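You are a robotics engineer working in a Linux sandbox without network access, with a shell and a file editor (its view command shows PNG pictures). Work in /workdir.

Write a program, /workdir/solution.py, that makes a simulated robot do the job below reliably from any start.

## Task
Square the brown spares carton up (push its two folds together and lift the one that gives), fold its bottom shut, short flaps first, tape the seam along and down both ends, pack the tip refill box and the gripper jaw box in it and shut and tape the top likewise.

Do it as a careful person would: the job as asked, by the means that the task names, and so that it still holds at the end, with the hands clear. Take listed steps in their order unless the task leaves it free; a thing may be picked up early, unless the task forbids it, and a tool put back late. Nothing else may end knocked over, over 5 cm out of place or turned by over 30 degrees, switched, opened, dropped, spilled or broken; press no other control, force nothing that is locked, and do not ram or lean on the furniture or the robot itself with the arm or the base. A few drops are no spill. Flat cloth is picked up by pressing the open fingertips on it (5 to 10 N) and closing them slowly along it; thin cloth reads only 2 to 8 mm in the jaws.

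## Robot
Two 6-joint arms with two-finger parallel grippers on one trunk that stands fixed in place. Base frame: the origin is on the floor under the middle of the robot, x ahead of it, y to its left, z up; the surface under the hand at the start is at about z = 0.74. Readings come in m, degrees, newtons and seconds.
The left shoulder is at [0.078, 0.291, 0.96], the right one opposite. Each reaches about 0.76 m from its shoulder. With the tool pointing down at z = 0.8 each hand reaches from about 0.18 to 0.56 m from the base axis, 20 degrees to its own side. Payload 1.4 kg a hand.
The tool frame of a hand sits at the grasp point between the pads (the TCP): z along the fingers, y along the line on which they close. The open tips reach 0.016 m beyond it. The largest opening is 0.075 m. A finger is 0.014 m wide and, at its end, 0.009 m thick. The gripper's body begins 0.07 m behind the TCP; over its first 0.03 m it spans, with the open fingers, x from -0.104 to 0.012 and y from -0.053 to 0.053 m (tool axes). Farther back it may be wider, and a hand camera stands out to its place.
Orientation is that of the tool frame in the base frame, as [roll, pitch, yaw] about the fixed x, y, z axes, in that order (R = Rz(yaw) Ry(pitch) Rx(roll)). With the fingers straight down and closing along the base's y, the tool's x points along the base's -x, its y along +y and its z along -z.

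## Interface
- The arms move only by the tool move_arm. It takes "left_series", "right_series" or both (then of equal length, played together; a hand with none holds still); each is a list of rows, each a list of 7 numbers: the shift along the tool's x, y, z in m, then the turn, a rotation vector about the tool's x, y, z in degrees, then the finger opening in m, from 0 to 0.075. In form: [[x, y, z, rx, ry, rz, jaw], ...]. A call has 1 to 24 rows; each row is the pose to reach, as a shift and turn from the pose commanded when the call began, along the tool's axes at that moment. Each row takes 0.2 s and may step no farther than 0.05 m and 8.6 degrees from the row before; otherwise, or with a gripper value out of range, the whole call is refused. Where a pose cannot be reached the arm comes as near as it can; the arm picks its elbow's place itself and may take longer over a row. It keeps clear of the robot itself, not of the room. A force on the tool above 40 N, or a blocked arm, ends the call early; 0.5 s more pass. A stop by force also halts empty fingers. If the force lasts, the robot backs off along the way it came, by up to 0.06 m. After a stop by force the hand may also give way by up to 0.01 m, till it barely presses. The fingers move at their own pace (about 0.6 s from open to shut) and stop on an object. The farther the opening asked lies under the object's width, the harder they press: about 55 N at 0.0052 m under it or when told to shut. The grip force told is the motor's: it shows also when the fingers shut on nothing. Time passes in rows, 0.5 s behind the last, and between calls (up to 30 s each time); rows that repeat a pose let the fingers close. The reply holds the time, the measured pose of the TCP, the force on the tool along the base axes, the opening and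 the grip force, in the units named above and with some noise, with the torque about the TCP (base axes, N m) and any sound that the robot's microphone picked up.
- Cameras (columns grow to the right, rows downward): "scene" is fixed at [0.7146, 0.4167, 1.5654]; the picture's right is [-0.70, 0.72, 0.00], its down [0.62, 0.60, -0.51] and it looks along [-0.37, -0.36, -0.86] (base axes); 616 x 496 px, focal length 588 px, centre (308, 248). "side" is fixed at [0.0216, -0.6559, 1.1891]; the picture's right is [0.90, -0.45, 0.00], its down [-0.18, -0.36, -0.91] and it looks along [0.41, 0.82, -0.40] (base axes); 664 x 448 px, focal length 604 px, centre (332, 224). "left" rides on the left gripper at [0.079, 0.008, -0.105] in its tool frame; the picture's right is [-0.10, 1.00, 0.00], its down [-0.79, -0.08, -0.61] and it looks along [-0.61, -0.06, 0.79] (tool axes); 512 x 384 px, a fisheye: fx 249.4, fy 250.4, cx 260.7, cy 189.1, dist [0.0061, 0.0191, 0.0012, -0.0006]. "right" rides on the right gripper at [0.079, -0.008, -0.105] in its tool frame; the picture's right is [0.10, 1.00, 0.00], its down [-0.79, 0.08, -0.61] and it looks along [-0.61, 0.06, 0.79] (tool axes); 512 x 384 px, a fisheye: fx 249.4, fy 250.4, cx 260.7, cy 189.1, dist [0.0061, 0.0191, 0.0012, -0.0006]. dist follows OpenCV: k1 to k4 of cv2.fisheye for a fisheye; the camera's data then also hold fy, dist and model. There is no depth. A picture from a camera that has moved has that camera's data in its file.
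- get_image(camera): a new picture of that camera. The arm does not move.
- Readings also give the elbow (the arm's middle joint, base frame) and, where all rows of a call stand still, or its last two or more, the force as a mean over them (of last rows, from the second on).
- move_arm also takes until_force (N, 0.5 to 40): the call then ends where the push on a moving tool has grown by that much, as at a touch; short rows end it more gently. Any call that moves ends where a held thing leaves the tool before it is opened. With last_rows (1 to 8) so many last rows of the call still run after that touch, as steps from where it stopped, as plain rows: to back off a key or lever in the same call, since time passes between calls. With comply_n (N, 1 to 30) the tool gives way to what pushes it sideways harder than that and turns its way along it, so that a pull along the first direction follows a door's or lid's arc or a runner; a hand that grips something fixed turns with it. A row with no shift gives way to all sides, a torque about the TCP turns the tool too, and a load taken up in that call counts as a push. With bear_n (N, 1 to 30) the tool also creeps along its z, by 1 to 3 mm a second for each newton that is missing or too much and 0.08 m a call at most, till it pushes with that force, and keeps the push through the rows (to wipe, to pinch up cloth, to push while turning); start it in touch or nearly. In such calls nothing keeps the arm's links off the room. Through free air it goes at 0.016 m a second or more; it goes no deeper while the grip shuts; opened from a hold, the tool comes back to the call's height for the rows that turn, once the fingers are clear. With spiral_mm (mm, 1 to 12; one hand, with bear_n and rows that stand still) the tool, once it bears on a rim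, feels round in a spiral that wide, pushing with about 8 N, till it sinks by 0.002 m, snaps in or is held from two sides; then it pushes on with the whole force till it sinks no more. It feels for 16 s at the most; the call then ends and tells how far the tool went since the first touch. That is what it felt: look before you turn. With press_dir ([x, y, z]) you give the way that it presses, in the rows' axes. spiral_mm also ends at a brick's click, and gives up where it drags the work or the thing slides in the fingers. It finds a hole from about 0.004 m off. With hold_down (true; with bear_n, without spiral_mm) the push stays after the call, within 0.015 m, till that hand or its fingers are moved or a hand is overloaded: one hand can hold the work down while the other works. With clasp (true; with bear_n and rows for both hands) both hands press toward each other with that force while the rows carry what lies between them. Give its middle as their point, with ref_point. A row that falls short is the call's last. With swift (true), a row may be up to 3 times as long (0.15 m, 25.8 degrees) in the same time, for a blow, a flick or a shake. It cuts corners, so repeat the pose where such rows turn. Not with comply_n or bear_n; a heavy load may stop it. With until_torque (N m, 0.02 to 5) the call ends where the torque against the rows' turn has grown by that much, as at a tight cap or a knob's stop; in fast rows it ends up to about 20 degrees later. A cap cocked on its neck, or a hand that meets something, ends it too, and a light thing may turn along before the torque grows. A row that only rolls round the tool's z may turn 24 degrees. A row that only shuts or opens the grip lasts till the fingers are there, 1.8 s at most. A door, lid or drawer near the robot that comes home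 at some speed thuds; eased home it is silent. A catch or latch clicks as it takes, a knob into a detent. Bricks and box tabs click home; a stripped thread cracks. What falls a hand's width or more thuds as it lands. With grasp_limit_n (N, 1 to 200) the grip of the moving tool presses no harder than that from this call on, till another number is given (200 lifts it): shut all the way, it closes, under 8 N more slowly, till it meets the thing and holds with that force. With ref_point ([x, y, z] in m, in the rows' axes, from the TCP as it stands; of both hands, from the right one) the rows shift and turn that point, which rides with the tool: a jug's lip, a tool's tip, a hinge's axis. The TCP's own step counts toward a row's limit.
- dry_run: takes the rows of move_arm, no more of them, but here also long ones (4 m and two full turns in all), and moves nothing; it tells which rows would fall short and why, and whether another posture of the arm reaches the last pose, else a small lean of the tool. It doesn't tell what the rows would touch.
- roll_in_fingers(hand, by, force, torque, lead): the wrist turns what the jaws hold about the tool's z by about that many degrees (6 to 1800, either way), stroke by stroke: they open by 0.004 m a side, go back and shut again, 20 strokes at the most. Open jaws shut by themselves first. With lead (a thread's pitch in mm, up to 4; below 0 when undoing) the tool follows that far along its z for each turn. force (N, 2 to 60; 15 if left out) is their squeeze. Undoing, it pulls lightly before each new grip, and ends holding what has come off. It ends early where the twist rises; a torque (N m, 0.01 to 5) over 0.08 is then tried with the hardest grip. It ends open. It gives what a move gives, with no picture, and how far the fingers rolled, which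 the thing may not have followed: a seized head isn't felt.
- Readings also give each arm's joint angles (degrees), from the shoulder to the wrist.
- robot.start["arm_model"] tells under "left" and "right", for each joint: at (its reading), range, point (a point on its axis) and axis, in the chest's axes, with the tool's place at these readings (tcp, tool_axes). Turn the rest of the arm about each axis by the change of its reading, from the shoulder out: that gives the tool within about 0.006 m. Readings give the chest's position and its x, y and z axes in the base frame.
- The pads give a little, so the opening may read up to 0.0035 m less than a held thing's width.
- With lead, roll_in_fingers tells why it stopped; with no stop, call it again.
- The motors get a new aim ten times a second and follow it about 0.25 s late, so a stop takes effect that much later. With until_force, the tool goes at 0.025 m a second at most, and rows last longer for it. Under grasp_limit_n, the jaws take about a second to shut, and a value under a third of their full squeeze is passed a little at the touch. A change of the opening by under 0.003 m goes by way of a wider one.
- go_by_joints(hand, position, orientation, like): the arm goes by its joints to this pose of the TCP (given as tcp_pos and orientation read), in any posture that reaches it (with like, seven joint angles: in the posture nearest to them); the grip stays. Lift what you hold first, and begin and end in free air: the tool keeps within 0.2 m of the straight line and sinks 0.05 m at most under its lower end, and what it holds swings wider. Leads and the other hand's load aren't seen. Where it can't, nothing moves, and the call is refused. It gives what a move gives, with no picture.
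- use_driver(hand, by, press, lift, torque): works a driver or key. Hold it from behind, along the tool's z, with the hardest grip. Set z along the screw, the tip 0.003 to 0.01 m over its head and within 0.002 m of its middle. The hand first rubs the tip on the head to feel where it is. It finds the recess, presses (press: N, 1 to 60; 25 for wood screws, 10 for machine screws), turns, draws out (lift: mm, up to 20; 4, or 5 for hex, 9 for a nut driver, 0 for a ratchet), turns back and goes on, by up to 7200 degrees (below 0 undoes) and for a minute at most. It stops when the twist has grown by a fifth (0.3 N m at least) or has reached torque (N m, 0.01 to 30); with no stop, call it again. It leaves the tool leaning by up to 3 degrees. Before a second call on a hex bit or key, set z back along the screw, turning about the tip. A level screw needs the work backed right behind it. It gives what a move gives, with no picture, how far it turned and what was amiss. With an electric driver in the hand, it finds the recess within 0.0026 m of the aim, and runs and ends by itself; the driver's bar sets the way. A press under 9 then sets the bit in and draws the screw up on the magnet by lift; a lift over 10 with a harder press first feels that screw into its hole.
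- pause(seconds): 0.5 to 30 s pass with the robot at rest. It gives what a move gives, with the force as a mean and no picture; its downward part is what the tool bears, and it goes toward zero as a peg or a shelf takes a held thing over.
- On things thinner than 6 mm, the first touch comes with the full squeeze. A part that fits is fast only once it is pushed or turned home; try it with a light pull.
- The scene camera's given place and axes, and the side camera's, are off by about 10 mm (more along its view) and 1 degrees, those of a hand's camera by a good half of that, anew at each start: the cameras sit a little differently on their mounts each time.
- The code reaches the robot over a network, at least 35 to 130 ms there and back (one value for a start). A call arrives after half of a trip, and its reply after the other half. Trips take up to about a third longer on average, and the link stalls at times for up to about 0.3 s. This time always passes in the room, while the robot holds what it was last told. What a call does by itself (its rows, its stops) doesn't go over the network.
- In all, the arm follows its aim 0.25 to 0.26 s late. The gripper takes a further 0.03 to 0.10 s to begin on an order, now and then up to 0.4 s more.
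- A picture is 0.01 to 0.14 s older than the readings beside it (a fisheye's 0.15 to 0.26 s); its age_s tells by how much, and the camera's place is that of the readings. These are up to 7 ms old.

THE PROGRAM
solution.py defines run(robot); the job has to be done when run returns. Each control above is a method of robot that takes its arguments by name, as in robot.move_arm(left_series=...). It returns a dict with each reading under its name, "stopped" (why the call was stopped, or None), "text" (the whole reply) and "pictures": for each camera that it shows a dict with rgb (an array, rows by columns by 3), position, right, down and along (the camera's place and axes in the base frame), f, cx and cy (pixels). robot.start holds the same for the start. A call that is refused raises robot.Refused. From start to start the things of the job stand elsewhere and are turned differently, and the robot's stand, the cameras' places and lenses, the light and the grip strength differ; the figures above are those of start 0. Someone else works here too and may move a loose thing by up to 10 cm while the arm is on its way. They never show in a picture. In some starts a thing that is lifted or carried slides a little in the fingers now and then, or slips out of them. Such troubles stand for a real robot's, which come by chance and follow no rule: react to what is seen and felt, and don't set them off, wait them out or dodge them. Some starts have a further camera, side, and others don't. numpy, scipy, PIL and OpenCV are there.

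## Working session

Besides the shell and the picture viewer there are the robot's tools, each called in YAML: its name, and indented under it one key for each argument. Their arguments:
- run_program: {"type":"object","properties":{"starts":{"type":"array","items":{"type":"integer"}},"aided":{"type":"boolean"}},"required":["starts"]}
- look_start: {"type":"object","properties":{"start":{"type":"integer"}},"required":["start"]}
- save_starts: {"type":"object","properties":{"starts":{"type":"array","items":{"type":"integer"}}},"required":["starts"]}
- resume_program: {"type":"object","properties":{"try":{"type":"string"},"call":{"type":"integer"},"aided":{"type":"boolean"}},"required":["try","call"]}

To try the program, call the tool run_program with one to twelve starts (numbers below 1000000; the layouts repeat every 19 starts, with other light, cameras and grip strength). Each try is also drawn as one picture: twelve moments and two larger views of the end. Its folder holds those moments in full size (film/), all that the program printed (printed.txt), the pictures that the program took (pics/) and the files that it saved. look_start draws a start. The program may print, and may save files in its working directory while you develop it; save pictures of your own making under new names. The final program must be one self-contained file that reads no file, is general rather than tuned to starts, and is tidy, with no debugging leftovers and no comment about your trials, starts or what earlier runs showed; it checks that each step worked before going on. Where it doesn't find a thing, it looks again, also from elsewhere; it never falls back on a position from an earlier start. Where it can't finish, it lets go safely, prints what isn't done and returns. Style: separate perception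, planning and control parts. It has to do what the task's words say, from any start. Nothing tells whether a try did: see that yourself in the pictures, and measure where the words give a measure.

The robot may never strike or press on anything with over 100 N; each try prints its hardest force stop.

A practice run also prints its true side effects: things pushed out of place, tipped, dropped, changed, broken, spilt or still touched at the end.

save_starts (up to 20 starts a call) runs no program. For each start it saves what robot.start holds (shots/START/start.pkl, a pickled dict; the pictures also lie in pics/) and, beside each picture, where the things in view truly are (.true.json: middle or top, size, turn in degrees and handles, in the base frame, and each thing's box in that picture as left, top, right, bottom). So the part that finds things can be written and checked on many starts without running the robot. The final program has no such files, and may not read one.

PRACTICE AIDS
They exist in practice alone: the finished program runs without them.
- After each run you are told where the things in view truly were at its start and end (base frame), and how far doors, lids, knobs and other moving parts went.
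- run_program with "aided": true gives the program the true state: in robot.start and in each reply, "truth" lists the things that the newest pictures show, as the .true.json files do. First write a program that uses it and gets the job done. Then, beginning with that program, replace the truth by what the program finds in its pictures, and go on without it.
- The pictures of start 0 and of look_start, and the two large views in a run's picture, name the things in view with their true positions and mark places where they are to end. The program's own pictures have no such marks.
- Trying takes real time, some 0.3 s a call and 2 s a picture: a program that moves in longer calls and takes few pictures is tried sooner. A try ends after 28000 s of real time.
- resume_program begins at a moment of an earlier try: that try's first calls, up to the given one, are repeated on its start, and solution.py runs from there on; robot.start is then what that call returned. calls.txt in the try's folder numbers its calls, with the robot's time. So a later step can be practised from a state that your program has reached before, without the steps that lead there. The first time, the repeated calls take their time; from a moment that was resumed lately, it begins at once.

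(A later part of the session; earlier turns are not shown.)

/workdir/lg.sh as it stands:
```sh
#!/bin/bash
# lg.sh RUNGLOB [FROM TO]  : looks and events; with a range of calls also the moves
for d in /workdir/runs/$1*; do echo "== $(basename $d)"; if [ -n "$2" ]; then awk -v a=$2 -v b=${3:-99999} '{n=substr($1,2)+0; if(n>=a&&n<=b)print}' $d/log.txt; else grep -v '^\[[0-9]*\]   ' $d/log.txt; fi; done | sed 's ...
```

```bash
cd /workdir; cat s/e_control.py; cat dev.py
```

```text
# ======================================================================================================
# Control
# ======================================================================================================

STIFFNESS = np.array([75.0, 85, 80, 10, 12, 10])            # N m for each radian
FRICTION = np.array([0.35, 1.1, 1.0, 1.35, 1.15, 1.35])     # how far each joint trails its command
BACKLASH = np.array([0.15, 0, 0, 0.5, 0.35, 0.65])          # how far each joint trails its reading
SETTLED = np.array([0.17, 0.2, 0.2, 0.4, 0.4, 0.9])
ROW_TIME, ROW_SHIFT, ROW_TURN, ROWS = 0.2, 0.047, 8.2, 24

Load = namedtuple('Load', 'name grasp grip origin')


class Interrupted(Exception):
    """A motion was stopped, or something isn't as expected; the step may be tried again."""


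class Arm:
    """What is known of one arm. Commands lead the aim by what the soft joints lose to friction and load."""

    def __init__(self, name, start):
        self.name = name
        self.kinematics = Kinematics(start['arm_model'][name], np.array(start['chest position']))
        self.offsets, self.load = np.zeros(6), None
        self.read(start)
        self.jaw = JAW_OPEN
        self.forget_command()

    def read(self, reply):
        orientation = Rotation.from_euler('xyz', reply[self.name + '_orientation'], degrees=True).as_matrix()
        self.q_read = np.array(reply[self.name + '_joint angles'])[JOINTS]
        self.read_pose(pose(orientation, reply[self.name + '_tcp_pos']))
        self.width = reply[self.name + '_grip_width']

    def read_pose(self, T):
        self.reading, self.q_read = T, self.kinematics.inverse(T, self.q_read, 3)[0]

    @property
    def q(self):
        return self.q_read + self.offsets - BACKLASH * self.ways

    @property
    def T(self):
        return self.kinematics.forward(self.q)

    def forget_command(self):
        """After a stop the robot's commanded pose is the one that it reads."""
        self.ways, self.wrench, self.trim = np.zeros((3, 6))
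        self.commanded, self.aim, self.q_aim = self.reading, self.T, self.q

    def set_offsets(self, offsets):
        self.q_aim, self.offsets = self.q_aim + offsets - self.offsets, offsets
        self.aim = self.kinematics.forward(self.q_aim)

    def spheres(self, q, whole=False):
        """The arm's spheres in a posture, with those of what it holds."""
        spheres = self.kinematics.spheres(q, self.jaw)[:None if whole else -UPPER_ARM]
        if self.load is None:
            return spheres
        return np.vstack([spheres, placed_spheres(self.kinematics.forward(q) @ inv(self.load.grasp), self.load.grip.spheres)])

    def command_for(self, T, wrench):
        """Takes a new aim and gives the pose to command for it."""
        q = self.kinematics.inverse(T, self.q_aim)[0]
        self.ways = np.clip(self.ways + (q - self.q_aim) / 0.4, -1, 1)
        self.q_aim, self.aim, self.wrench = q, T, wrench
        if self.load is not None:
            lever = apply(T @ inv(self.load.grasp), self.load.grip.balance) - T[:3, 3]
            wrench = wrench + np.r_[Z, np.cross(lever, Z)] * self.load.grip.weight
        lead = np.degrees(self.kinematics.jacobian(q)[1].T @ wrench / STIFFNESS) + (FRICTION + BACKLASH) * self.ways
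        q = q - self.offsets + lead + self.trim
        return self.kinematics.forward(np.clip(q, self.kinematics.low + 2, self.kinematics.high - 2))

    def nudge(self):
        """The pose to command so that the joints make up what they miss; one that turns back is led gently."""
        miss = self.q_aim - self.q
        way = np.where(abs(miss) > SETTLED, np.sign(miss), 0)
        self.trim = np.where(way * self.ways > 0.9, self.trim + 0.8 * miss, np.where(way, -0.45 * FRICTION * way, self.trim))
        self.ways = np.where(way, way, self.ways)
        return self.command_for(self.aim, self.wrench)

    def error(self):
        """How far the fingertips are from their aim."""
        return apply(self.T, 0.014 * Z) - apply(self.aim, 0.014 * Z)


class Rig:
    """Moves both arms through aims."""

    def __init__(self, robot):
        self.robot, self.sounds, self.adrift = robot, '', False
        self.arms = {hand: Arm(hand, robot.start) for hand in HANDS}

    def _take(self, reply):
        self.sounds += str(reply.get('heard', ''))
        for arm in self.arms.values():
            arm.read(reply)

    def heard(self):
        """The sounds since this was last asked."""
        sounds, self.sounds = self.sounds, ''
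        return sounds

    def move(self, left=None, right=None, speed=0.15, turn=None, rows=1, hold=0, by_joints=False, **options):
        """Takes each hand through its poses or aims in step with the other; every leg lasts so many rows or more."""
        paths = {hand: [aim if isinstance(aim, Aim) else Aim(aim) for aim in (path if isinstance(path, list) else [path])]
                 for hand, path in zip(HANDS, (left, right)) if path is not None}
        turn = turn or np.clip(40 * speed, 2, 6)
        plan = {hand: [] for hand in paths}
        for i in range(max(map(len, paths.values()))):
            legs = {hand: self._leg(self.arms[hand], path[min(i, len(path) - 1)], by_joints) for hand, path in paths.items()}
            count = max(rows, *(int(np.ceil(max(shift / speed / ROW_TIME, bend / turn, change / 4) - 0.01))
                                for _, shift, bend, change in legs.values()))
            for hand, (along, *_) in legs.items():
                arm = self.arms[hand]
                plan[hand] += [(arm.command_for(*along(k / count)), arm.jaw) for k in range(1, count + 1)]
        self._play({hand: steps + steps[-1:] * hold for hand, steps in plan.items()}, **options)

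    def move_both(self, pairs, **options):
        self.move(*map(list, zip(*pairs)), **options)

    @staticmethod
    def _leg(arm, aim, by_joints):
        """A function that gives pose and wrench along the way to an aim; its length, its turn and its change of force."""
        start, first, q = arm.aim, arm.wrench, arm.q_aim
        end = start if aim.T is None else aim.T
        last = np.r_[aim.force, np.cross(end[:3, :3] @ aim.at, aim.force)]
        shift, bend = apart(start, end)
        swing = arm.kinematics.solve(end, q)[0] - q if by_joints else np.zeros(6)
        if aim.jaw is not None:
            arm.jaw = aim.jaw
        if shift > 0.004 or bend > 2:
            arm.trim = np.zeros(6)

        def along(share):
            T = arm.kinematics.forward(q + swing * share) if by_joints and share < 1 else between(start, end, share)
            return T, first + (last - first) * share

        return along, shift, max(bend, abs(swing).max()), length((last - first)[:3])

    def _play(self, plan, **options):
        rows, before = {hand: [] for hand in plan}, {hand: self.arms[hand].commanded for hand in plan}
        for steps in zip(*plan.values()):
            spans = [apart(before[hand], T) for hand, (T, _) in zip(plan, steps)]
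            count = int(max(max(shift / ROW_SHIFT, bend / ROW_TURN) for shift, bend in spans)) + 1
            for hand, (T, jaw) in zip(plan, steps):
                rows[hand] += [(between(before[hand], T, k / count), jaw) for k in range(1, count + 1)]
                before[hand] = T
        for first in range(0, max(map(len, rows.values())), ROWS):
            series = {}
            for hand in rows:
                arm, part = self.arms[hand], rows[hand][first:first + ROWS]
                series[hand + '_series'] = [[*untwist(inv(arm.commanded) @ T).tolist(), float(np.clip(jaw, 0, JAW_OPEN))]
                                            for T, jaw in part]
                arm.commanded = part[-1][0]
            reply = self.robot.move_arm(**series, **options)
            self._take(reply)
            short = max(map(float, re.findall(r'short by (\d+\.\d+) m', reply['text'])), default=0)
            self.adrift |= 'out of reach' in reply['text']
            if reply['stopped'] or short > 0.025:
                self.adrift |= 'now the measured one' not in (reply['stopped'] or '')
                for arm in self.arms.values():
                    arm.forget_command()
                self.anchor()
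                raise Interrupted(reply['stopped'] or 'a pose was out of reach')

    def anchor(self):
        """Where the commanded poses are in doubt, commands the hands' aims outright."""
        arms, self.adrift = self.arms.values() if self.adrift else (), False
        for arm in arms:
            T = arm.command_for(arm.aim, arm.wrench)
            orientation = Rotation.from_matrix(T[:3, :3]).as_euler('xyz', degrees=True)
            try:
                self._take(self.robot.go_by_joints(hand=arm.name, position=T[:3, 3].tolist(),
                                                   orientation=orientation.tolist(),
                                                   like=np.insert(arm.q_read, 2, 0).tolist()))
                arm.commanded = T
            except self.robot.Refused:
                self.adrift = True

    def settle(self, *hands):
        """Nudges free hands till they are within 2 mm of their aims."""
        for _ in range(3):
            plan = {arm.name: [(arm.nudge(), arm.jaw)] for arm in map(self.arms.get, hands) if length(arm.error()) > 0.002}
            if plan:
                self._play(plan)

    def travel(self, space, left=None, right=None):
        """Takes the hands to their aims through free air, one after the other."""
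        goals = {hand: aim if isinstance(aim, Aim) else Aim(aim) for hand, aim in zip(HANDS, (left, right))
                 if aim is not None}
        while goals:
            routes = {}
            for hand, aim in goals.items():
                arm = self.arms[hand]
                arm.jaw = arm.jaw if aim.jaw is None else aim.jaw
                routes[hand] = route(arm, self.arms[OTHER[hand]], aim.T, space)
                if routes[hand][0] <= 0:
                    break
            hand = min(routes, key=lambda name: routes[name][0])
            del goals[hand]
            self.move(**{hand: routes[hand][1]}, speed=0.15 if self.arms[hand].load else 0.2, by_joints=True,
                      hold=int(not goals))
        self.anchor()

    def pause(self, seconds):
        self._take(self.robot.pause(seconds=seconds))


# ---- DEV ----
import pickle, sys, time, glob, os
np.set_printoptions(precision=1, suppress=True, linewidth=200)
LOG = open('log.txt', 'w')
def where():
    f, out = sys._getframe(1), []
    while f:
        if isinstance(f.f_locals.get('self'), Workplace) and f.f_code.co_name not in ('attempt', '<lambda>', 'find_', '<listcomp>'):
            out.append(f'{f.f_code.co_name}:{f.f_lineno - JOB0}')
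        f = f.f_back
    return '<'.join(out[:2])
def log(*a, loud=False):
    print(f'[{SPY.n}]', *a, file=LOG, flush=True)
    if loud: print(f'[{SPY.n}]', *a)
def mm(v): return np.round(1000 * np.asarray(v)).astype(int)
class Spy:
    def __init__(s, robot):
        s.robot, s.start, s.Refused, s.n, s.t, s.truth, s.job, s.looks = robot, robot.start, robot.Refused, 0, robot.start['t'], {}, None, 0
        s.last, s.moved = robot.start, 0
    def __getattr__(s, name):
        def call(**kw):
            s.n += 1
            r = getattr(s.robot, name)(**kw); s.t = r.get('t', s.t)
            for t in r.get('truth', ()): s.truth[t['name'].replace('brown spares carton', 'c').strip()] = dict(t, n=s.n)
            if name != 'get_image': s.last = r; s.moved = s.n
            return r
        return call
def true_thing(thing):
    t = {k: v for k, v in SPY.truth.items() if v['n'] >= SPY.moved}
    if thing.name == CARTON:
        best = None
        if thing.angles['wall'] < 5 and 'c' in t: return thing.laid(level(t['c']['centre'], wrapped(t['c']['yaw'] + 90, 180) - 90), 2)
        for flip in (0, 1):
            nm = lambda w: FACING[w] if flip else w
            ends = dict(zip(ENDS, ('top', 'bottom') if flip else ('bottom', 'top'))); A = {}
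            for w in ('left', 'right', 'back'):
                if f'c {w} wall' in t: A['wall'] = t[f'c {w} wall']['now'] if (w != 'back') != flip else 180 - t[f'c {w} wall']['now']
            names = []
            for w in ('front', 'back', 'left', 'right'):
                names.append('c' if nm(w) == 'front' else f'c {nm(w)} wall')
                for e in ENDS:
                    names.append(f'c {nm(w)} {ends[e]} flap')
                    if names[-1] in t: A[e, w] = t[names[-1]]['now']
            c = thing.at(np.eye(4), False, A); pairs = [(T[:3, 3], t[n]['centre']) for (_, T), n in zip(c.solids(), names) if n in t]
            if len(pairs) < 4: return None
            P, Q = map(np.array, zip(*pairs)); R = Rotation.align_vectors(Q - Q.mean(0), P - P.mean(0))[0].as_matrix()
            c = c.at(pose(R, Q.mean(0) - R @ P.mean(0)))
            if best is None or apart(c.T, thing.T)[1] < apart(best.T, thing.T)[1]: best = c
        return best
    g = t.get('blue tape gun' if thing.name == GUN else thing.name)
    if g is None: return None
    if thing.name == GUN:
        a = thing.T[:3, :3] @ [-0.03, 0.09, 0]; b = np.array(g['handles'][0]) - g['centre']
        R = Rotation.align_vectors([unit(b)], [unit(a)])[0].as_matrix() @ thing.T[:3, :3]
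        return thing.at(pose(R, np.array(g['centre']) - R @ [0.031, 0.147, 0]), False)
    if thing.name == LEAFLET: return thing.at(level(g['centre'], g['yaw']))
    return thing.at(level(g['centre'], yaw_of(thing.T) + wrapped(g['yaw'] - yaw_of(thing.T), 180)), False)
def tell(t):
    s = f'{mm(t.T[:3, 3])} y{yaw_of(t.T):.0f}'
    if t.name == CARTON:
        s += f" up{t.T[2, 2]:.1f} w{t.angles['wall']:.0f} " + ' '.join(','.join(f'{t.angles[e, w]:.0f}' for w in WALLS) for e in ENDS)
    return s
class Keeper(pickle.Pickler):
    def persistent_id(s, o):
        if o is SPY: return 'SPY'
        if isinstance(o, type) and globals().get(o.__name__) is o and o.__module__ == Job.__module__: return o.__name__
class Loader(pickle.Unpickler):
    def persistent_load(s, n): return globals()[n]
def keep(name, o):
    with open(name, 'wb') as f: Keeper(f).dump(o)
_init = Picture.__init__
def init(self, *a): _init(self, *a); self.args = a
Picture.__init__ = init
_locate = locate
def locate(pictures, guesses, others, *a):
    t0 = time.process_time(); thing, verdict = _locate(pictures, guesses, others, *a); t0 = time.process_time() - t0
    true = true_thing(thing); r = LASTFIT.get(id(thing)); SPY.looks += 1; LASTFIT.clear()
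    keep(f'look{SPY.looks:03d}.pkl', dict(pictures=[p.args for p in pictures], guesses=guesses, others=others, more=a, thing=thing, true=true, where=where(), truth=SPY.truth))
    s = f'L{SPY.looks} {where()} {thing.name} {verdict} ' + (f'{r.found[0]:.0f}/{r.expected[0]:.0f} s{min(99, 1000 * r.scatter):.1f} ' if r else '') + f'{t0:.0f}s {tell(thing)}'
    if true:
        true = true.at(getattr(SPY.job, 'bias', np.eye(4)) @ true.T, False)
        s += f' err {mm((thing.T - true.T)[:3, 3])} {apart(thing.T, true.T)[1]:.1f}' + (' true' + tell(true).split(' up')[1][4:] if thing.name == CARTON and true.angles['wall'] > 5 else '')
    log(s); return thing, verdict
LASTFIT = {}; _fit = fit
def fit(*a, **k):
    r = _fit(*a, **k); LASTFIT[id(r.things[0])] = r; return r
_calibrate = calibrate
def calibrate(kin, mounts, sightings, carton):
    r = _calibrate(kin, mounts, sightings, carton); true = true_thing(r[2]); keep('calib.pkl', (mounts, sightings, carton, true))
    if true: SPY.job.bias = r[2].T @ inv(true.T)
    log('calib', ''.join(s.camera[0].upper() if s.q is None else s.camera[0] for s in sightings), *r[0].values(), *[untwist(inv(mounts[k]) @ r[1][k]) * [1e3, 1e3, 1e3, 1, 1, 1] for k in mounts], 'err', true and mm((r[2].T - true.T)[:3, 3]))
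    return r
MOVES = []
_play = Rig._play
def play(self, plan, **k):
    try: _play(self, plan, **k)
    finally:
        x = [l for l in SPY.last['text'].split('\n') if not l.startswith(('left_', 'right_', 'chest', 't:', 'left joints', 'right joints', 'stop'))]
        log(' ', where(), *[f"{h[0]} e{mm(a.error())} w{1000 * a.width:.0f} F{np.round(SPY.last[h + '_ft_force']).astype(int)}" for h in plan for a in [self.arms[h]]], *x, truth_now())
        w = where().split(':')[0]
        MOVES.extend(dict(n=SPY.n, h=h, w=where(), q=a.q, aim=a.q_aim, ways=a.ways, trim=a.trim, wrench=a.wrench, load=a.load and a.load.name, F=SPY.last[h + '_ft_force'], rows=len(plan[h])) for h in plan for a in [self.arms[h]])
        if w in globals().get('WATCH', {}):
            for cam in WATCH[w]:
                try: cv2.imwrite(f'w{SPY.n:04d}_{cam}.jpg', SPY.robot.get_image(camera=cam)['pictures'][cam]['rgb'][..., ::-1]); SPY.n += 1
                except Exception: pass
def truth_now():
    if CARTON not in SPY.job.things: return ''
    t = true_thing(SPY.job.things[CARTON].at(resting=False, angles={'wall': max(6, SPY.job.things[CARTON].angles['wall'])}))
    if t is None: return ''
    T = getattr(SPY.job, 'bias', np.eye(4)) @ t.T
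    s = f"| {mm(T[:3, 3])} y{yaw_of(T):.0f} r{np.degrees(np.arctan2(T[2, 1], T[2, 2])):.0f} p{np.degrees(np.arcsin(T[2, 0])):.0f} w{t.angles['wall']:.0f} " + ','.join(f"{t.angles['upper', w]:.0f}" for w in WALLS)
    same, SPY.told = s == SPY.__dict__.get('told', ''), s
    return '' if same else s
Rig._play = play
_route = route
def route(*a, **k):
    r = _route(*a, **k)
    if r[0] > 0.005: log('route lack', a[0].name, mm(r[0]), where())
    return r
_Int = Interrupted.__init__
def Int(self, *a):
    _Int(self, *a); log('INTERRUPTED', where(), str(a[0])[:110], loud=True); SPY.ints = SPY.__dict__.get('ints', 0) + 1
    if SPY.ints > globals().get('INTS', 3): raise SystemExit
Interrupted.__init__ = Int
_find = Workplace.find
def find_(self, *a, **k):
    r = _find(self, *a, **k); keep(f'state{SPY.n:04d}.pkl', (SPY.t, SPY.step, self)); return r
Workplace.find = find_
_attempt = Workplace.attempt
def attempt(self, step, *a):
    SPY.step += 1; SPY.job = self
    if SPY.step < SPY.first: return
    log('STEP', self.steps()[SPY.step][0], f'{SPY.t:.0f}s cpu {time.process_time():.0f}'); keep(f'state{SPY.n:04d}.pkl', (SPY.t, SPY.step, self))
    if SPY.step > globals().get('LAST', 99): raise SystemExit
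    return _attempt(self, step, *a)
Workplace.attempt = attempt
_run, _Job = run, Job
def run(robot):
    global SPY
    SPY = Spy(robot); SPY.step, SPY.first = -1, 0
    if robot.start['t'] > 0:
        SPY.start = dict(robot.start)
        _, SPY.first, job = Loader(open(glob.glob(f'/workdir/runs/{RESUME[0]}*/state{RESUME[1]:04d}.pkl')[0], 'rb')).load(); SPY.n = RESUME[1]
        for arm in job.arms.values(): arm.read(robot.start)
        Job.__init__ = lambda self, robot: (self.__dict__.update(job.__dict__), globals().get('on_resume', lambda j: 0)(self))[0]
    try: _run(SPY)
    except SystemExit: pass
    keep('moves.pkl', MOVES)
    log('END', f'{SPY.t:.0f}s cpu {time.process_time():.0f}', loud=True)
_seen_grasp = seen_grasp
def seen_grasp(picture, mount, thing, grasp):
    g = _seen_grasp(picture, mount, thing, grasp); r = list(LASTFIT.values())[-1]; SPY.looks += 1
    keep(f'look{SPY.looks:03d}.pkl', dict(pictures=[picture.args], mount=mount, thing=thing, grasp=grasp, g=g))
    log(f'L{SPY.looks}', where(), f'grasp {r.found[0]:.0f}/{r.expected[0]:.0f}', untwist(inv(g) @ grasp) * [1e3, 1e3, 1e3, 1, 1, 1]); return g
_taped_shares = taped_shares
def taped_shares(pictures, carton, others):
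    r = _taped_shares(pictures, carton, others); log('tape', (100 * r).round(), loud=True); return r
_shows_inside = shows_inside
def shows_inside(picture, carton, box):
    r = _shows_inside(picture, carton, box); t = SPY.truth.get(box.name); c = true_thing(carton)
    log('inside', r, t and c and (mm(apply(inv(floor_of(c)), t['centre'])), round(wrapped(t['yaw'] - yaw_of(c.T), 180)))); return r
```

```bash
cd /workdir; ./lg.sh 062_start5 | sed 's/<[a-z_]*:[0-9]*//' | grep -v "view:\|approach:" | cut -c1-170 | head -150
```

```text
== 062_start5
[0] STEP find the carton 0s cpu 1
[3] L1 find:62 carton seen 301/321 s11.1 0s [319 -21 746] y-68 up0.0 w2 0,0,0,0 0,0,0,0 err [-9 12 0] 0.1
[8] L2 find:62 carton seen 370/388 s10.2 0s [331 -30 746] y-69 up0.0 w2 0,0,0,0 0,0,0,0 err [2 3 0] 0.6
[54] L3 find:62 carton seen 365/383 s10.2 0s [334 -30 746] y-69 up0.0 w2 0,0,0,0 0,0,0,0 err [5 3 0] 0.7
[55] calib lllllllllLrrrrrrrrrRS [-0.4 0.1 0.7 0.7 -0.9 3.2] [-0.5 -0. 1.3 1.1 0.3 -0.9] [-5.3 8.6 -19.8 -0.9 0.9 0.6] [-1.6 -2.2 -4.1 0.1 0.3 0. ] [0.9 6.6 3.4 0.2 -0.1 
[55] STEP find the other things 100s cpu 19
[65] L4 find:62 leaflet seen 677/703 s1.5 7s [681 -98 741] y-82 err [8 2 0] 0.8
[65] L5 find:62 tape gun seen 306/358 s2.0 6s [242 -586 769] y0 err [5 -9 0] 0.9
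[65] L6 find:62 tip refill box seen 179/182 s2.8 4s [403 258 761] y34 err [-3 4 0] 0.5
[65] L7 find:62 gripper jaw box seen 159/208 s2.3 3s [408 -341 758] y-78 err [1 -4 0] 0.1
[65] STEP square the carton up 122s cpu 41
[69] L8 confirm:72 tip refill box seen 82/82 s3.0 0s [404 256 761] y-147 err [-2 2 0] 0.5
[82] L9 find:62 tip refill box seen 84/84 s3.2 0s [401 340 761] y-177 err [-4 3 0] 0.9
[86] L10 confirm:72 gripper jaw box seen 70/86 s2.7 0s [407 -342 758] y103 err [0 -5 0] 0.9
[102] L11 find:62 gripper jaw box seen 70/86 s2.8 0s [414 -375 758] y101 err [0 -6 0] 1.6
[110] L12 confirm:72 carton seen 243/252 s1.8 0s [319 -36 746] y-68 up0.0 w2 0,0,0,0 0,0,0,0 err [-2 -1 0] 0.1
[118] L13 find:62 carton seen 391/392 s1.9 1s [351 -2 746] y-90 up0.0 w2 0,0,0,0 0,0,0,0 err [3 1 0] 0.5
[125] L14 confirm:72 carton seen 224/238 s1.9 0s [345 0 746] y-90 up0.0 w2 0,0,0,0 0,0,0,0 err [-3 3 0] 0.3
[153] L15 find:62 carton seen 336/344 s2.1 2s [352 84 814] y-91 up0.0 w89 0,0,0,0 0,0,0,0 err [3 0 0] 0.4 truew89 0,-0,0,0 0,0,0,0
[153] STEP stand it on its top 272s cpu 53
[163] L16 confirm:72 carton seen 128/148 s2.4 1s [348 85 814] y-91 up0.0 w89 0,0,0,0 0,0,0,0 err [0 1 0] 0.6 truew89 0,-0,0,0 0,0,0,0
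[180] L17 find:62 carton seen 338/389 s2.2 1s [358 -3 862] y-90 up1.0 w87 -1,2,1,0 0,0,0,0 err [1 -1 1] 0.0 truew87 0,-0,0,0 1,0,0,0
[180] STEP fold its bottom shut and tape it 321s cpu 57
[188] L18 confirm:72 carton seen 179/225 s2.1 1s [358 -1 862] y-89 up1.0 w87 1,2,2,-0 0,0,0,0 err [1 1 1] 0.9 truew87 0,-0,0,0 1,0,0,0
[198] L19 find:62 carton seen 327/346 s2.2 2s [363 -3 862] y-90 up1.0 w88 -2,97,1,99 0,0,0,0 err [5 -1 1] 0.1 truew87 0,95,0,95 -1,0,1,0
[207] L20 confirm:72 carton seen 222/251 s2.5 0s [360 0 862] y-90 up1.0 w88 -1,97,-0,99 0,0,0,0 err [2 1 1] 0.1 truew87 0,95,0,95 -1,0,1,0
[223] L21 find:62 carton seen 273/281 s2.3 1s [426 -40 862] y-31 up1.0 w87 -0,97,-2,99 0,0,0,0 err [3 0 1] 0.5 truew87 0,95,-1,95 -0,0,-0,0
[231] L22 confirm:72 carton seen 145/158 s2.4 0s [425 -40 862] y-32 up1.0 w88 1,97,-2,99 0,0,0,0 err [3 -1 1] 0.3 truew87 0,95,-1,95 -0,0,-0,0
[245] L23 find:62 carton seen 258/305 s2.4 1s [430 -42 862] y-31 up1.0 w88 51,97,3,99 0,0,0,0 err [5 -2 1] 0.3 truew87 52,95,1,95 1,0,2,0
[252] L24 confirm:72 carton seen 148/174 s1.9 0s [425 -39 862] y-30 up1.0 w87 53,97,0,99 0,0,0,0 err [0 1 1] 0.8 truew87 52,95,1,95 1,0,2,0
[262] L25 find:62 carton seen 256/271 s2.4 1s [434 -39 862] y-31 up1.0 w87 49,97,54,99 0,0,0,0 err [6 -3 1] 0.2 truew87 51,95,51,95 1,0,2,0
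[265] L26 confirm:72 tape gun seen 139/167 s2.4 0s [238 -585 769] y0 err [1 -8 0] 0.9
[274] L27 measure_grasp:147 grasp 21/24 [-3.1 -0. -1.2 -0.1 2.2 -0.2]
[281] L28 confirm:72 carton seen 141/142 s2.6 0s [430 -34 862] y-31 up1.0 w87 48,97,54,99 0,0,0,0 err [2 3 1] 0.4 truew87 51,95,51,95 1,0,2,0
[284] L29 confirm:72 carton seen 173/174 s2.3 0s [428 -31 862] y-31 up1.0 w87 90,97,90,99 0,0,0,0 err [1 4 1] 0.3 truew87 90,95,90,95 1,0,2,0
[317] L30 find:62 tape gun seen 151/180 s2.5 0s [252 -601 769] y2 err [1 -8 0] 0.3
[322] L31 find:62 carton seen 230/259 s2.3 1s [429 -36 862] y-31 up1.0 w87 90,97,90,99 0,0,0,0 err [3 -1 1] 0.4 truew87 90,95,90,95 2,0,1,0
[322] tape [0. 100. 30.]
[327] L32 find:62 carton seen 462/515 s1.6 1s [428 -36 862] y-31 up1.0 w87 90,97,90,99 0,0,0,0 err [2 0 1] 0.3 truew87 90,95,90,95 2,0,1,0
[327] tape [0. 100. 30.]
[332] L33 find:62 carton seen 676/750 s1.3 1s [428 -37 862] y-31 up1.0 w87 90,97,90,99 0,0,0,0 err [2 -1 1] 0.2 truew87 90,95,90,95 2,0,1,0
[332] tape [0. 100. 100.]
[332] INTERRUPTED check_tape:602 the tape did not take everywhere
[338] L34 confirm:72 tape gun seen 140/169 s2.4 0s [250 -600 769] y2 err [-2 -8 0] 0.4
[345] L35 measure_grasp:147 grasp 22/24 [-4.4 -0.2 0.2 -0. -1. -0.4]
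[351] L36 confirm:72 carton seen 132/136 s2.5 0s [431 -33 862] y-31 up1.0 w87 90,97,90,99 0,0,0,0 err [5 3 1] 0.3 truew87 90,95,90,95 2,0,1,0
[354] L37 confirm:72 carton seen 177/180 s2.4 0s [426 -35 862] y-30 up1.0 w87 90,97,90,99 0,0,0,0 err [2 5 1] 0.4 truew87 90,95,90,95 2,0,0,0
[389] L38 find:62 tape gun seen 146/177 s2.5 0s [250 -596 769] y2 err [2 -8 0] 0.5
[395] L39 find:62 carton seen 233/259 s2.3 2s [427 -40 862] y-30 up1.0 w87 90,97,90,99 0,0,0,0 err [3 0 1] 0.4 truew87 90,94,90,95 2,0,0,0
[395] tape [100. 100. 40.]
[401] L40 find:62 carton seen 469/517 s1.6 1s [427 -40 862] y-30 up1.0 w87 90,97,90,99 0,0,0,0 err [2 0 1] 0.4 truew87 90,94,90,95 2,0,0,0
[401] tape [100. 100. 30.]
[406] L41 find:62 carton seen 697/759 s1.3 2s [427 -41 862] y-30 up1.0 w87 90,97,90,99 0,0,0,0 err [2 -1 1] 0.2 truew87 90,94,90,95 2,0,0,0
[406] tape [100. 100. 50.]
[406] INTERRUPTED check_tape:602 the tape did not take everywhere
[411] L42 confirm:72 tape gun seen 140/168 s2.5 0s [248 -596 769] y2 err [-1 -7 0] 0.5
[418] L43 measure_grasp:147 grasp 22/25 [-5.3 -0.2 -1.9 0.1 1.8 -0.5]
[424] L44 confirm:72 carton seen 134/140 s2.4 1s [430 -37 862] y-30 up1.0 w87 90,97,90,99 0,0,0,0 err [5 3 1] 0.2 truew87 90,94,90,95 2,0,0,0
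[427] L45 confirm:72 carton seen 166/171 s2.4 0s [426 -35 862] y-30 up1.0 w87 90,97,90,99 0,0,0,0 err [1 4 1] 0.4 truew87 90,94,90,95 2,0,1,0
[462] L46 find:62 tape gun seen 142/174 s2.5 0s [252 -595 769] y2 err [3 -7 0] 0.6
[468] L47 find:62 carton seen 232/257 s2.3 1s [427 -40 862] y-30 up1.0 w87 90,97,90,99 0,0,0,0 err [2 0 1] 0.5 truew87 90,94,90,95 2,0,0,0
[468] tape [100. 100. 30.]
[473] L48 find:62 carton seen 468/513 s1.6 1s [427 -39 862] y-30 up1.0 w87 90,97,90,99 0,0,0,0 err [2 0 1] 0.5 truew87 90,94,90,95 2,0,0,0
[473] tape [100. 100. 30.]
[478] L49 find:62 carton seen 698/755 s1.3 1s [427 -40 862] y-30 up1.0 w87 90,97,90,99 0,0,0,0 err [2 -1 1] 0.3 truew87 90,94,90,95 2,0,0,0
[478] tape [100. 100. 50.]
[478] INTERRUPTED check_tape:602 the tape did not take everywhere
[483] L50 confirm:72 tape gun seen 137/167 s2.5 0s [248 -594 769] y2 err [0 -7 0] 0.7
[490] L51 measure_grasp:147 grasp 23/24 [-4. -0.2 -0.8 -0.2 -0.5 -0.4]
[497] L52 confirm:72 carton seen 133/138 s2.4 1s [430 -37 862] y-30 up1.0 w87 90,97,90,99 0,0,0,0 err [5 3 1] 0.3 truew87 90,94,90,95 2,0,0,0
[500] L53 confirm:72 carton seen 167/171 s2.4 0s [426 -36 862] y-30 up1.0 w87 90,97,90,99 0,0,0,0 err [1 4 1] 0.3 truew87 90,94,90,95 2,0,0,0
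[535] L54 find:62 tape gun seen 147/176 s2.5 0s [251 -595 769] y2 err [1 -8 0] 0.3
[541] L55 find:62 carton seen 234/260 s2.3 2s [427 -41 862] y-29 up1.0 w87 90,97,90,99 0,0,0,0 err [3 0 1] 0.4 truew87 90,94,90,95 2,0,-0,0
[541] tape [100. 100. 40.]
[546] L56 find:62 carton seen 469/514 s1.6 1s [426 -41 862] y-29 up1.0 w87 90,97,90,99 0,0,0,0 err [2 0 1] 0.4 truew87 90,94,90,95 2,0,-0,0
[546] tape [100. 100. 40.]
[552] L57 find:62 carton seen 700/761 s1.3 2s [426 -41 862] y-30 up1.0 w87 90,97,90,99 0,0,0,0 err [2 0 1] 0.2 truew87 90,94,90,95 2,0,-0,0
[552] tape [100. 100. 70.]
[552] INTERRUPTED check_tape:602 the tape did not take everywhere
[558] L58 confirm:72 tape gun seen 139/169 s2.5 0s [248 -595 769] y2 err [-2 -7 0] 0.4
[565] L59 measure_grasp:147 grasp 20/25 [-5.4 -0.1 -2. 0.2 1.4 -0.4]
[572] L60 confirm:72 carton seen 131/137 s2.5 1s [429 -38 862] y-30 up1.0 w87 90,97,90,99 0,0,0,0 err [5 3 1] 0.2 truew87 90,94,90,95 2,0,-0,0
[575] L61 confirm:72 carton seen 168/172 s2.4 0s [426 -36 862] y-30 up1.0 w87 90,97,90,99 0,0,0,0 err [2 5 1] 0.4 truew87 90,94,90,95 2,0,0,0
[610] L62 find:62 tape gun seen 150/177 s2.5 0s [239 -594 769] y-1 err [6 -8 0] 1.3
[616] L63 find:62 carton seen 234/258 s2.3 1s [427 -42 862] y-29 up1.0 w87 90,97,90,99 0,0,0,0 err [3 0 1] 0.6 truew87 90,94,90,95 2,0,-0,0
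[616] tape [100. 100. 40.]
[621] L64 find:62 carton seen 468/517 s1.6 1s [426 -42 862] y-29 up1.0 w87 90,97,90,99 0,0,0,0 err [2 0 1] 0.5 truew87 90,94,90,95 2,0,-0,0
[621] tape [100. 100. 40.]
[626] L65 find:62 carton seen 705/763 s1.3 2s [426 -42 862] y-30 up1.0 w87 90,97,90,99 0,0,0,0 err [2 0 1] 0.3 truew87 90,94,90,95 2,0,-0,0
[626] tape [100. 100. 60.]
[626] INTERRUPTED check_tape:602 the tape did not take everywhere
[631] L66 confirm:72 tape gun seen 141/168 s2.4 0s [235 -594 769] y-1 err [1 -8 0] 1.2
[640] L67 measure_grasp:147 grasp 20/24 [-2.5 -0.3 -2.5 0.2 1.2 -0.9]
[647] L68 confirm:72 carton seen 143/149 s2.4 1s [428 -40 862] y-29 up1.0 w87 90,97,90,99 0,0,0,0 err [4 2 1] 0.6 truew87 90,94,90,95 2,0,-0,0
[650] L69 confirm:72 carton seen 164/166 s2.4 1s [427 -36 862] y-30 up1.0 w88 90,97,90,99 0,0,0,0 err [1 1 1] 0.2 truew87 90,94,90,95 -0,0,2,0
[683] L70 find:62 tape gun seen 143/174 s2.5 0s [249 -593 769] y1 err [2 -9 0] 0.6
[688] L71 find:62 carton seen 240/284 s2.2 2s [431 2 862] y-12 up1.0 w87 90,97,90,99 0,0,0,0 err [3 1 1] 0.7 truew87 90,94,90,95 1,0,1,0
[688] tape [nan 100. nan]
[693] L72 find:62 carton seen 473/571 s1.6 1s [430 0 862] y-12 up1.0 w87 90,97,90,99 0,0,0,0 err [2 0 1] 0.6 truew87 90,94,90,95 1,0,1,0
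[693] tape [100. 100. nan]
[698] L73 find:62 carton seen 682/795 s1.3 2s [431 0 862] y-13 up1.0 w87 90,97,90,99 0,0,0,0 err [3 -1 1] 0.4 truew87 90,94,90,95 1,0,1,0
[698] tape [100. 100. nan]
[698] STEP turn the carton over 1146s cpu 156
[707] L74 confirm:72 carton seen 195/219 s2.0 1s [429 3 862] y-12 up1.0 w87 90,97,90,99 0,0,0,0 err [1 3 1] 0.6 truew87 90,94,90,95 1,0,1,0
[718] L75 find:62 carton seen 245/255 s2.4 1s [429 5 862] y-45 up1.0 w87 90,97,90,99 0,0,0,0 err [4 2 1] 0.2 truew87 90,94,90,95 0,1,1,0
[727] L76 confirm:72 carton seen 187/202 s2.1 1s [426 8 862] y-45 up1.0 w87 90,97,90,99 0,0,0,0 err [1 5 1] 0.4 truew87 90,94,90,95 0,1,1,0
[738] L77 find:62 carton seen 274/286 s2.4 1s [423 9 862] y-70 up1.0 w87 90,97,90,99 0,0,0,0 err [4 3 1] 0.4 truew87 90,94,90,95 2,1,1,0
[748] L78 confirm:72 carton seen 173/196 s2.0 1s [419 7 862] y-70 up1.0 w87 90,97,90,99 0,0,0,0 err [0 0 1] 0.5 truew87 90,94,90,95 2,1,1,0
[759] L79 find:62 carton seen 326/336 s2.2 1s [392 1 862] y-89 up1.0 w87 90,97,90,99 0,0,0,0 err [5 2 1] 0.1 truew87 90,94,90,95 1,1,1,0
[768] L80 confirm:72 carton seen 112/136 s2.1 1s [390 1 862] y-89 up1.0 w88 90,97,90,99 0,0,0,0 err [3 2 1] 0.6 truew87 90,94,90,95 1,1,1,0
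[782] L81 find:62 carton seen 283/305 s2.2 2s [407 -1 814] y-88 up0.0 w88 90,97,90,99 0,0,0,0 err [2 0 0] 0.3 true w87 90,93,90,94 1,1,1,0
[791] L82 confirm:72 carton seen 82/106 s2.3 1s [407 -1 814] y-88 up0.0 w86 90,97,90,99 0,0,0,0 err [2 0 0] 0.2 true w87 90,97,90,94 1,1,1,0
[806] L83 find:62 carton seen 268/315 s2.2 2s [363 1 795] y-88 up-1.0 w87 90,97,90,99 2,0,1,-1 err [1 0 2] 0.3 true w87 90,92,90,92 1,1,1,0
[806] STEP pack the tip refill box 1374s cpu 206
[813] L84 confirm:72 carton seen 258/313 s2.2 1s [363 1 795] y-88 up1.0 w93 1,2,3,2 90,97,90,99 err [1 1 2] 0.4 truew93 1,1,1,0 90,92,90,92
[822] L85 find:62 carton seen 316/358 s2.1 1s [364 1 795] y-89 up1.0 w93 2,-23,3,-21 90,97,90,99 err [2 0 1] 0.3 truew93 1,-20,1,-20 90,92,90,92
[826] L86 confirm:72 tip refill box seen 41/41 s3.4 0s [397 338 761] y-178 err [-7 1 0] 0.0
[833] INTERRUPTED pack:656 stopped in row 1 (left hand): the held thing left the tool; the commanded pose is now the measured one
[842] L87 find:62 tip refill box seen 83/83 s4.0 1s [424 328 761] y177 err [0 1 0] 1.1
[845] INTERRUPTED pack:648 a pose was out of reach
[851] L88 confirm:72 tip refill box seen 39/39 s3.6 0s [417 330 761] y175 err [-7 3 0] 0.1
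[860] L89 measure_grasp:147 grasp 28/29 [-4.1 0. 2.2 -0.1 -1.9 -0.1]
[862] L90 confirm:72 carton seen 89/130 s3.1 1s [367 -1 795] y-89 up1.0 w93 2,-23,0,-25 90,97,90,99 err [5 -2 1] 0.2 truew93 1,-20,1,-20 90,92,90,92
[868] inside True (array([-18, -12, 20]), -1)
[873] L91 find:62 carton seen 301/328 s2.1 1s [364 2 795] y-89 up1.0 w93 1,-22,3,-20 90,97,90,99 err [2 1 1] 0.4 truew93 1,-20,1,-20 90,90,90,90
[873] STEP push it to one side 1482s cpu 218
[881] L92 confirm:72 carton seen 189/220 s2.4 1s [365 1 795] y-89 up1.0 w93 2,-21,2,-23 90,97,90,99 err [3 -1 1] 0.2 truew93 1,-20,1,-20 90,90,90,90
[892] L93 find:62 carton seen 299/340 s2.1 1s [363 2 795] y-89 up1.0 w93 1,-23,3,-20 90,97,90,99 err [2 0 1] 0.5 truew93 1,-20,1,-20 90,90,90,90
[892] STEP pack the gripper jaw box 1511s cpu 221
[896] L94 confirm:72 gripper jaw box seen 72/88 s2.7 0s [413 -374 758] y101 err [-1 -4 0] 1.3
[905] L95 measure_grasp:147 grasp 22/22 [2.7 -0.1 4.8 -0.5 2.9 -0.6]
[907] L96 confirm:72 carton seen 133/157 s3.4 1s [364 1 795] y-89 up1.0 w93 0,-22,3,-24 90,97,90,99 err [2 -1 1] 0.3 truew93 1,-20,1,-20 90,90,90,90
[916] inside True (array([-17, 26, 17]), -3)
[921] L97 find:62 carton seen 312/352 s2.1 1s [364 -1 795] y-88 up1.0 w93 1,-22,3,-21 90,97,90,99 err [3 0 1] 0.2 truew93 1,-20,1,-20 90,90,90,90
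[921] STEP fold the top shut and tape it 1560s cpu 226
[929] L98 confirm:72 carton seen 165/200 s2.0 1s [361 -1 795] y-88 up1.0 w92 -2,-22,2,-22 90,97,90,99 err [0 -1 1] 0.3 truew93 1,-20,1,-20 90,90,90,90
[939] L99 find:62 carton seen 299/342 s2.2 3s [368 -1 795] y-88 up1.0 w93 -2,97,2,84 90,97,90,99 err [6 0 2] 0.1 truew93 0,96,0,80 90,90,90,90
[947] L100 confirm:72 carton seen 219/248 s2.4 0s [365 -1 795] y-88 up1.0 w93 -1,97,0,84 90,97,90,99 err [3 0 2] 0.1 truew93 0,96,0,80 90,90,90,90
[963] L101 find:62 carton seen 243/247 s2.3 1s [423 -37 795] y-32 up1.0 w93 0,97,3,84 90,97,90,99 err [2 -4 2] 0.5 truew93 0,96,0,80 90,90,90,90
[971] L102 confirm:72 carton seen 133/142 s2.1 1s [420 -31 795] y-33 up1.0 w94 0,97,1,84 90,97,90,99 err [0 2 2] 0.0 truew93 0,96,0,80 90,90,90,90
[985] L103 find:62 carton seen 222/244 s2.4 2s [428 -39 795] y-33 up1.0 w93 50,97,2,84 90,97,90,99 err [5 -2 2] 0.7 truew93 51,96,-0,85 90,97,90,90
[994] L104 confirm:72 carton seen 163/174 s2.0 1s [424 -36 795] y-33 up1.0 w93 53,97,0,84 90,97,90,99 err [1 1 2] 0.6 truew93 51,96,-0,85 90,97,90,90
[1003] L105 find:62 carton seen 197/215 s2.6 2s [431 -39 795] y-33 up1.0 w91 49,97,53,84 90,97,90,99 err [6 -2 2] 0.4 truew92 51,95,50,88 90,97,90,90
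[1006] L106 confirm:72 tape gun seen 138/168 s2.4 0s [247 -592 769] y2 err [0 -8 0] 0.8
[1013] L107 measure_grasp:147 grasp 16/25 [-5. 0.1 -4.2 -0.2 0.1 -0.3]
[1021] L108 confirm:72 carton seen 141/145 s2.6 1s [427 -36 795] y-33 up1.0 w91 48,97,54,84 90,97,90,99 err [2 1 2] 0.2 truew92 51,95,50,88 90,90,90,90
[1024] L109 confirm:72 carton seen 130/130 s2.5 0s [424 -32 795] y-32 up1.0 w91 90,97,90,84 90,97,90,99 err [0 4 2] 0.7 truew92 89,95,90,90 90,90,90,90
[1055] L110 find:62 tape gun seen 149/176 s2.5 0s [240 -593 769] y-1 err [2 -7 0] 0.7
[1061] L111 find:62 carton seen 223/238 s2.1 1s [425 -36 795] y-32 up1.0 w92 90,97,90,84 90,97,90,99 err [2 0 3] 1.0 truew92 90,95,90,90 90,97,90,90
```

```bash
cd /workdir; export OMP_NUM_THREADS=1; cat t/unroll.py; python3 t/unroll.py 062_start5
```

```text
exec(open('/workdir/t/env.py').read())
def unroll(D):
  C=D['thing']; r=fit(D['P'],[C],[ON_TABLE],D['others']); C=r.things[0]; rim=C.rim()
  s=np.arange(-0.2,0.2,0.0005); a=np.arange(-0.05,0.05,0.0005); S,A=np.meshgrid(s,a); sh=A*cos(C.angles['wall'])
  W=apply(rim,np.stack([np.clip(S,-0.109,0.109)+sh,A,BOARD-np.maximum(abs(S)-0.109,0)],-1).reshape(-1,3))
  N=np.where((abs(S)>0.109).reshape(-1,1),np.sign(S).reshape(-1,1)*rim[:3,0],Z); best=np.zeros(S.shape); out=np.zeros((*S.shape,3))
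  for p,T in zip(D['P'],r.cameras):
    p.T=T; q=(in_view(p,W,C.solids())*(unit(p.T[:3,3]-W)*N).sum(1)).reshape(S.shape); q=q.mean(0,keepdims=True)*(q>0)
    im=sample(p.rgb,p.project(W).reshape(*S.shape,2))*1.2; out=np.where((q>best)[...,None],im,out); best=np.maximum(best,q)
  return np.clip(out,0,255).astype(np.uint8)
ims=[]
for a in sys.argv[1:]:
  for d in sorted(glob.glob(f'/workdir/runs/{a}*')):
    L=open(d+'/log.txt').read().split('\n')
    for i,l in enumerate(L):
      if re.match(r'\[\d+\] tape \[',l) and not(i+1<len(L) and any(re.match(r'\[\d+\] tape \[',x) for x in L[i+1:i+5])):
        n=int(re.search(r' L(\d+) ',L[i-1]).group(1)); im=cv2.resize(unroll(look(d.split('/')[-1],n)),(520,130),interpolation=cv2.INTER_AREA); cv2.putText(im,d.split('/')[-1]+f' L{n}',(3,12),0,0.45,(0,255,255),1); ims.append(im)
while len(ims)%3 and len(ims)>3: ims.append(ims[0]*0)
Image.fromarray(np.vstack([np.hstack(ims[i:i+3]) for i in range(0,len(ims),3)])).save('/workdir/tmp/a.png')
```

View /workdir/tmp/a.png

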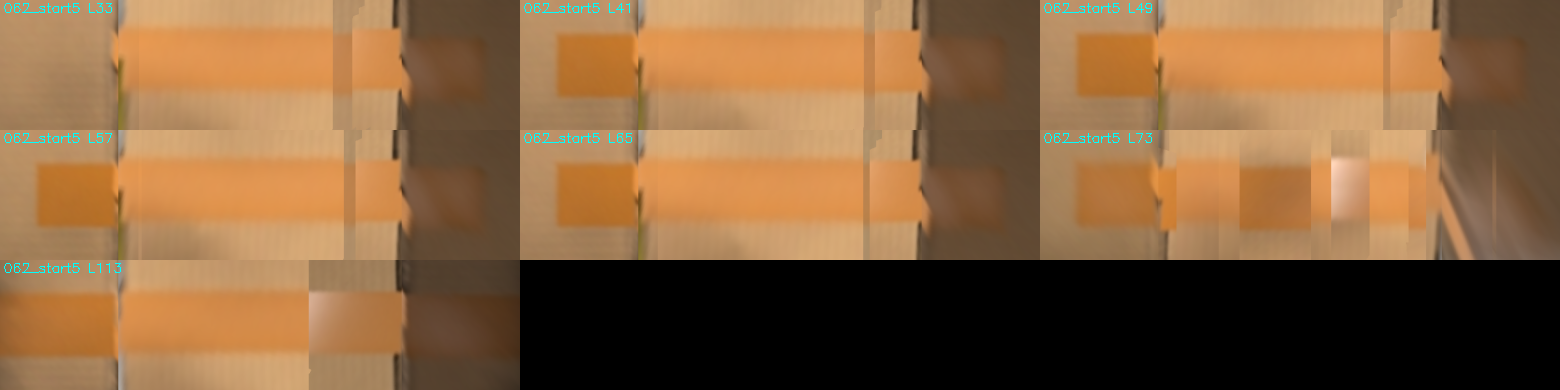

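```bash
cd /workdir; grep -n "def taped_shares" -A48 s/c_perception.py
```

```text
334:def taped_shares(pictures, carton, others):
335-    """How much tape shows on the left wall, the seam and the right wall; nan where no picture can tell.
336-
337-    Tape is known by a colour that is fuller than that of the board on both sides of it.
338-    """
339-    rim, solids, shares = carton.rim(), solids_of([carton, *others]), []
340-    pictures = [picture.seen_from(T) for picture, T in zip(pictures, fit(pictures, [carton], [{}], others).cameras)]
341-    wall = np.c_[np.full(10, LONG / 2 + BOARD), np.zeros(10), np.linspace(-0.008, -0.03, 10)]
342-    for line, out in ((wall * [-1, 1, 1], -X), (np.linspace([-0.09, 0, BOARD], [0.09, 0, BOARD], 19), Z), (wall, X)):
343-        votes = np.full((1 + len(pictures), len(line)), -1)
344-        for vote, picture in zip(votes, pictures):
345-            lanes = [apply(rim, line + across * Y) for across in (-0.007, 0.007, -0.045, 0.045)]
346-            seen = np.all([in_view(picture, lane, solids) for lane in lanes], axis=0)
347-            seen &= unit(picture.T[:3, 3] - lanes[0]) @ rim[:3, :3] @ out > 0.25
348-            fullness = sample(picture.saturation, np.array([picture.project(lane) for lane in lanes]))
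349-            vote[seen] = (fullness[:2].min(axis=0) > 1.2 * fullness[2:].max(axis=0))[seen]
350-        votes = votes.max(axis=0)
351-        shares.append(votes[votes >= 0].mean() if (votes >= 0).mean() > 0.5 else np.nan)
352-    return np.array(shares)
353-
354-
355-def shows_inside(picture, carton, box):
356-    """Whether the box's colour shows within the carton's walls."""
357-    points = np.array(list(product(np.arange(-0.1, 0.1, 0.002), np.arange(-0.066, 0.066, 0.002), [-0.055])))
358-    pixels = picture.project(points := apply(carton.rim(), points))
359-    return (sample(picture.mask(box.colour), pixels[None])[0] * in_view(picture, points, carton.solids())).mean() > 0.01
360-
361-
362-Sighting = namedtuple('Sighting', 'camera q T information')
363-JOINT_SCATTER = np.array([0.15, 0.2, 0.2, 0.4, 0.4, 0.5])
364-SCENE_SLACK = (0.012, 1.1)
365-
366-
367-def sight(picture, carton, others, camera, q=None):
368-    """Where a camera stands relative to the carton, going by its picture alone; None if that shows too little."""
369-    result = fit([picture], [carton], [{}], others, reach=0.04)
370-    if result.found[0] < max(40, 0.7 * result.expected[0]):
371-        return None
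372-    return Sighting(camera, q, inv(carton.T) @ result.cameras[0], result.information)
373-
374-
375-# Stretches of an open finger's outline as its own camera sees them, and the side on which the finger ends.
376-FINGER_EDGES = [((-0.0268, 0.0406, 0.0055), (-0.0434, 0.0406, -0.0205), -Y),
377-                ((0.0015, 0.0453, 0.0095), (0.0035, 0.0469, -0.0085), Y),
378-                ((0.0045, 0.0497, -0.0185), (0.0065, 0.0574, -0.0425), Y)]
379-
380-
381-def sight_fingers(picture, hand):
382-    """Where a hand's camera sits on the tool, going by the open fingers in a picture whose pose is the mount."""
```

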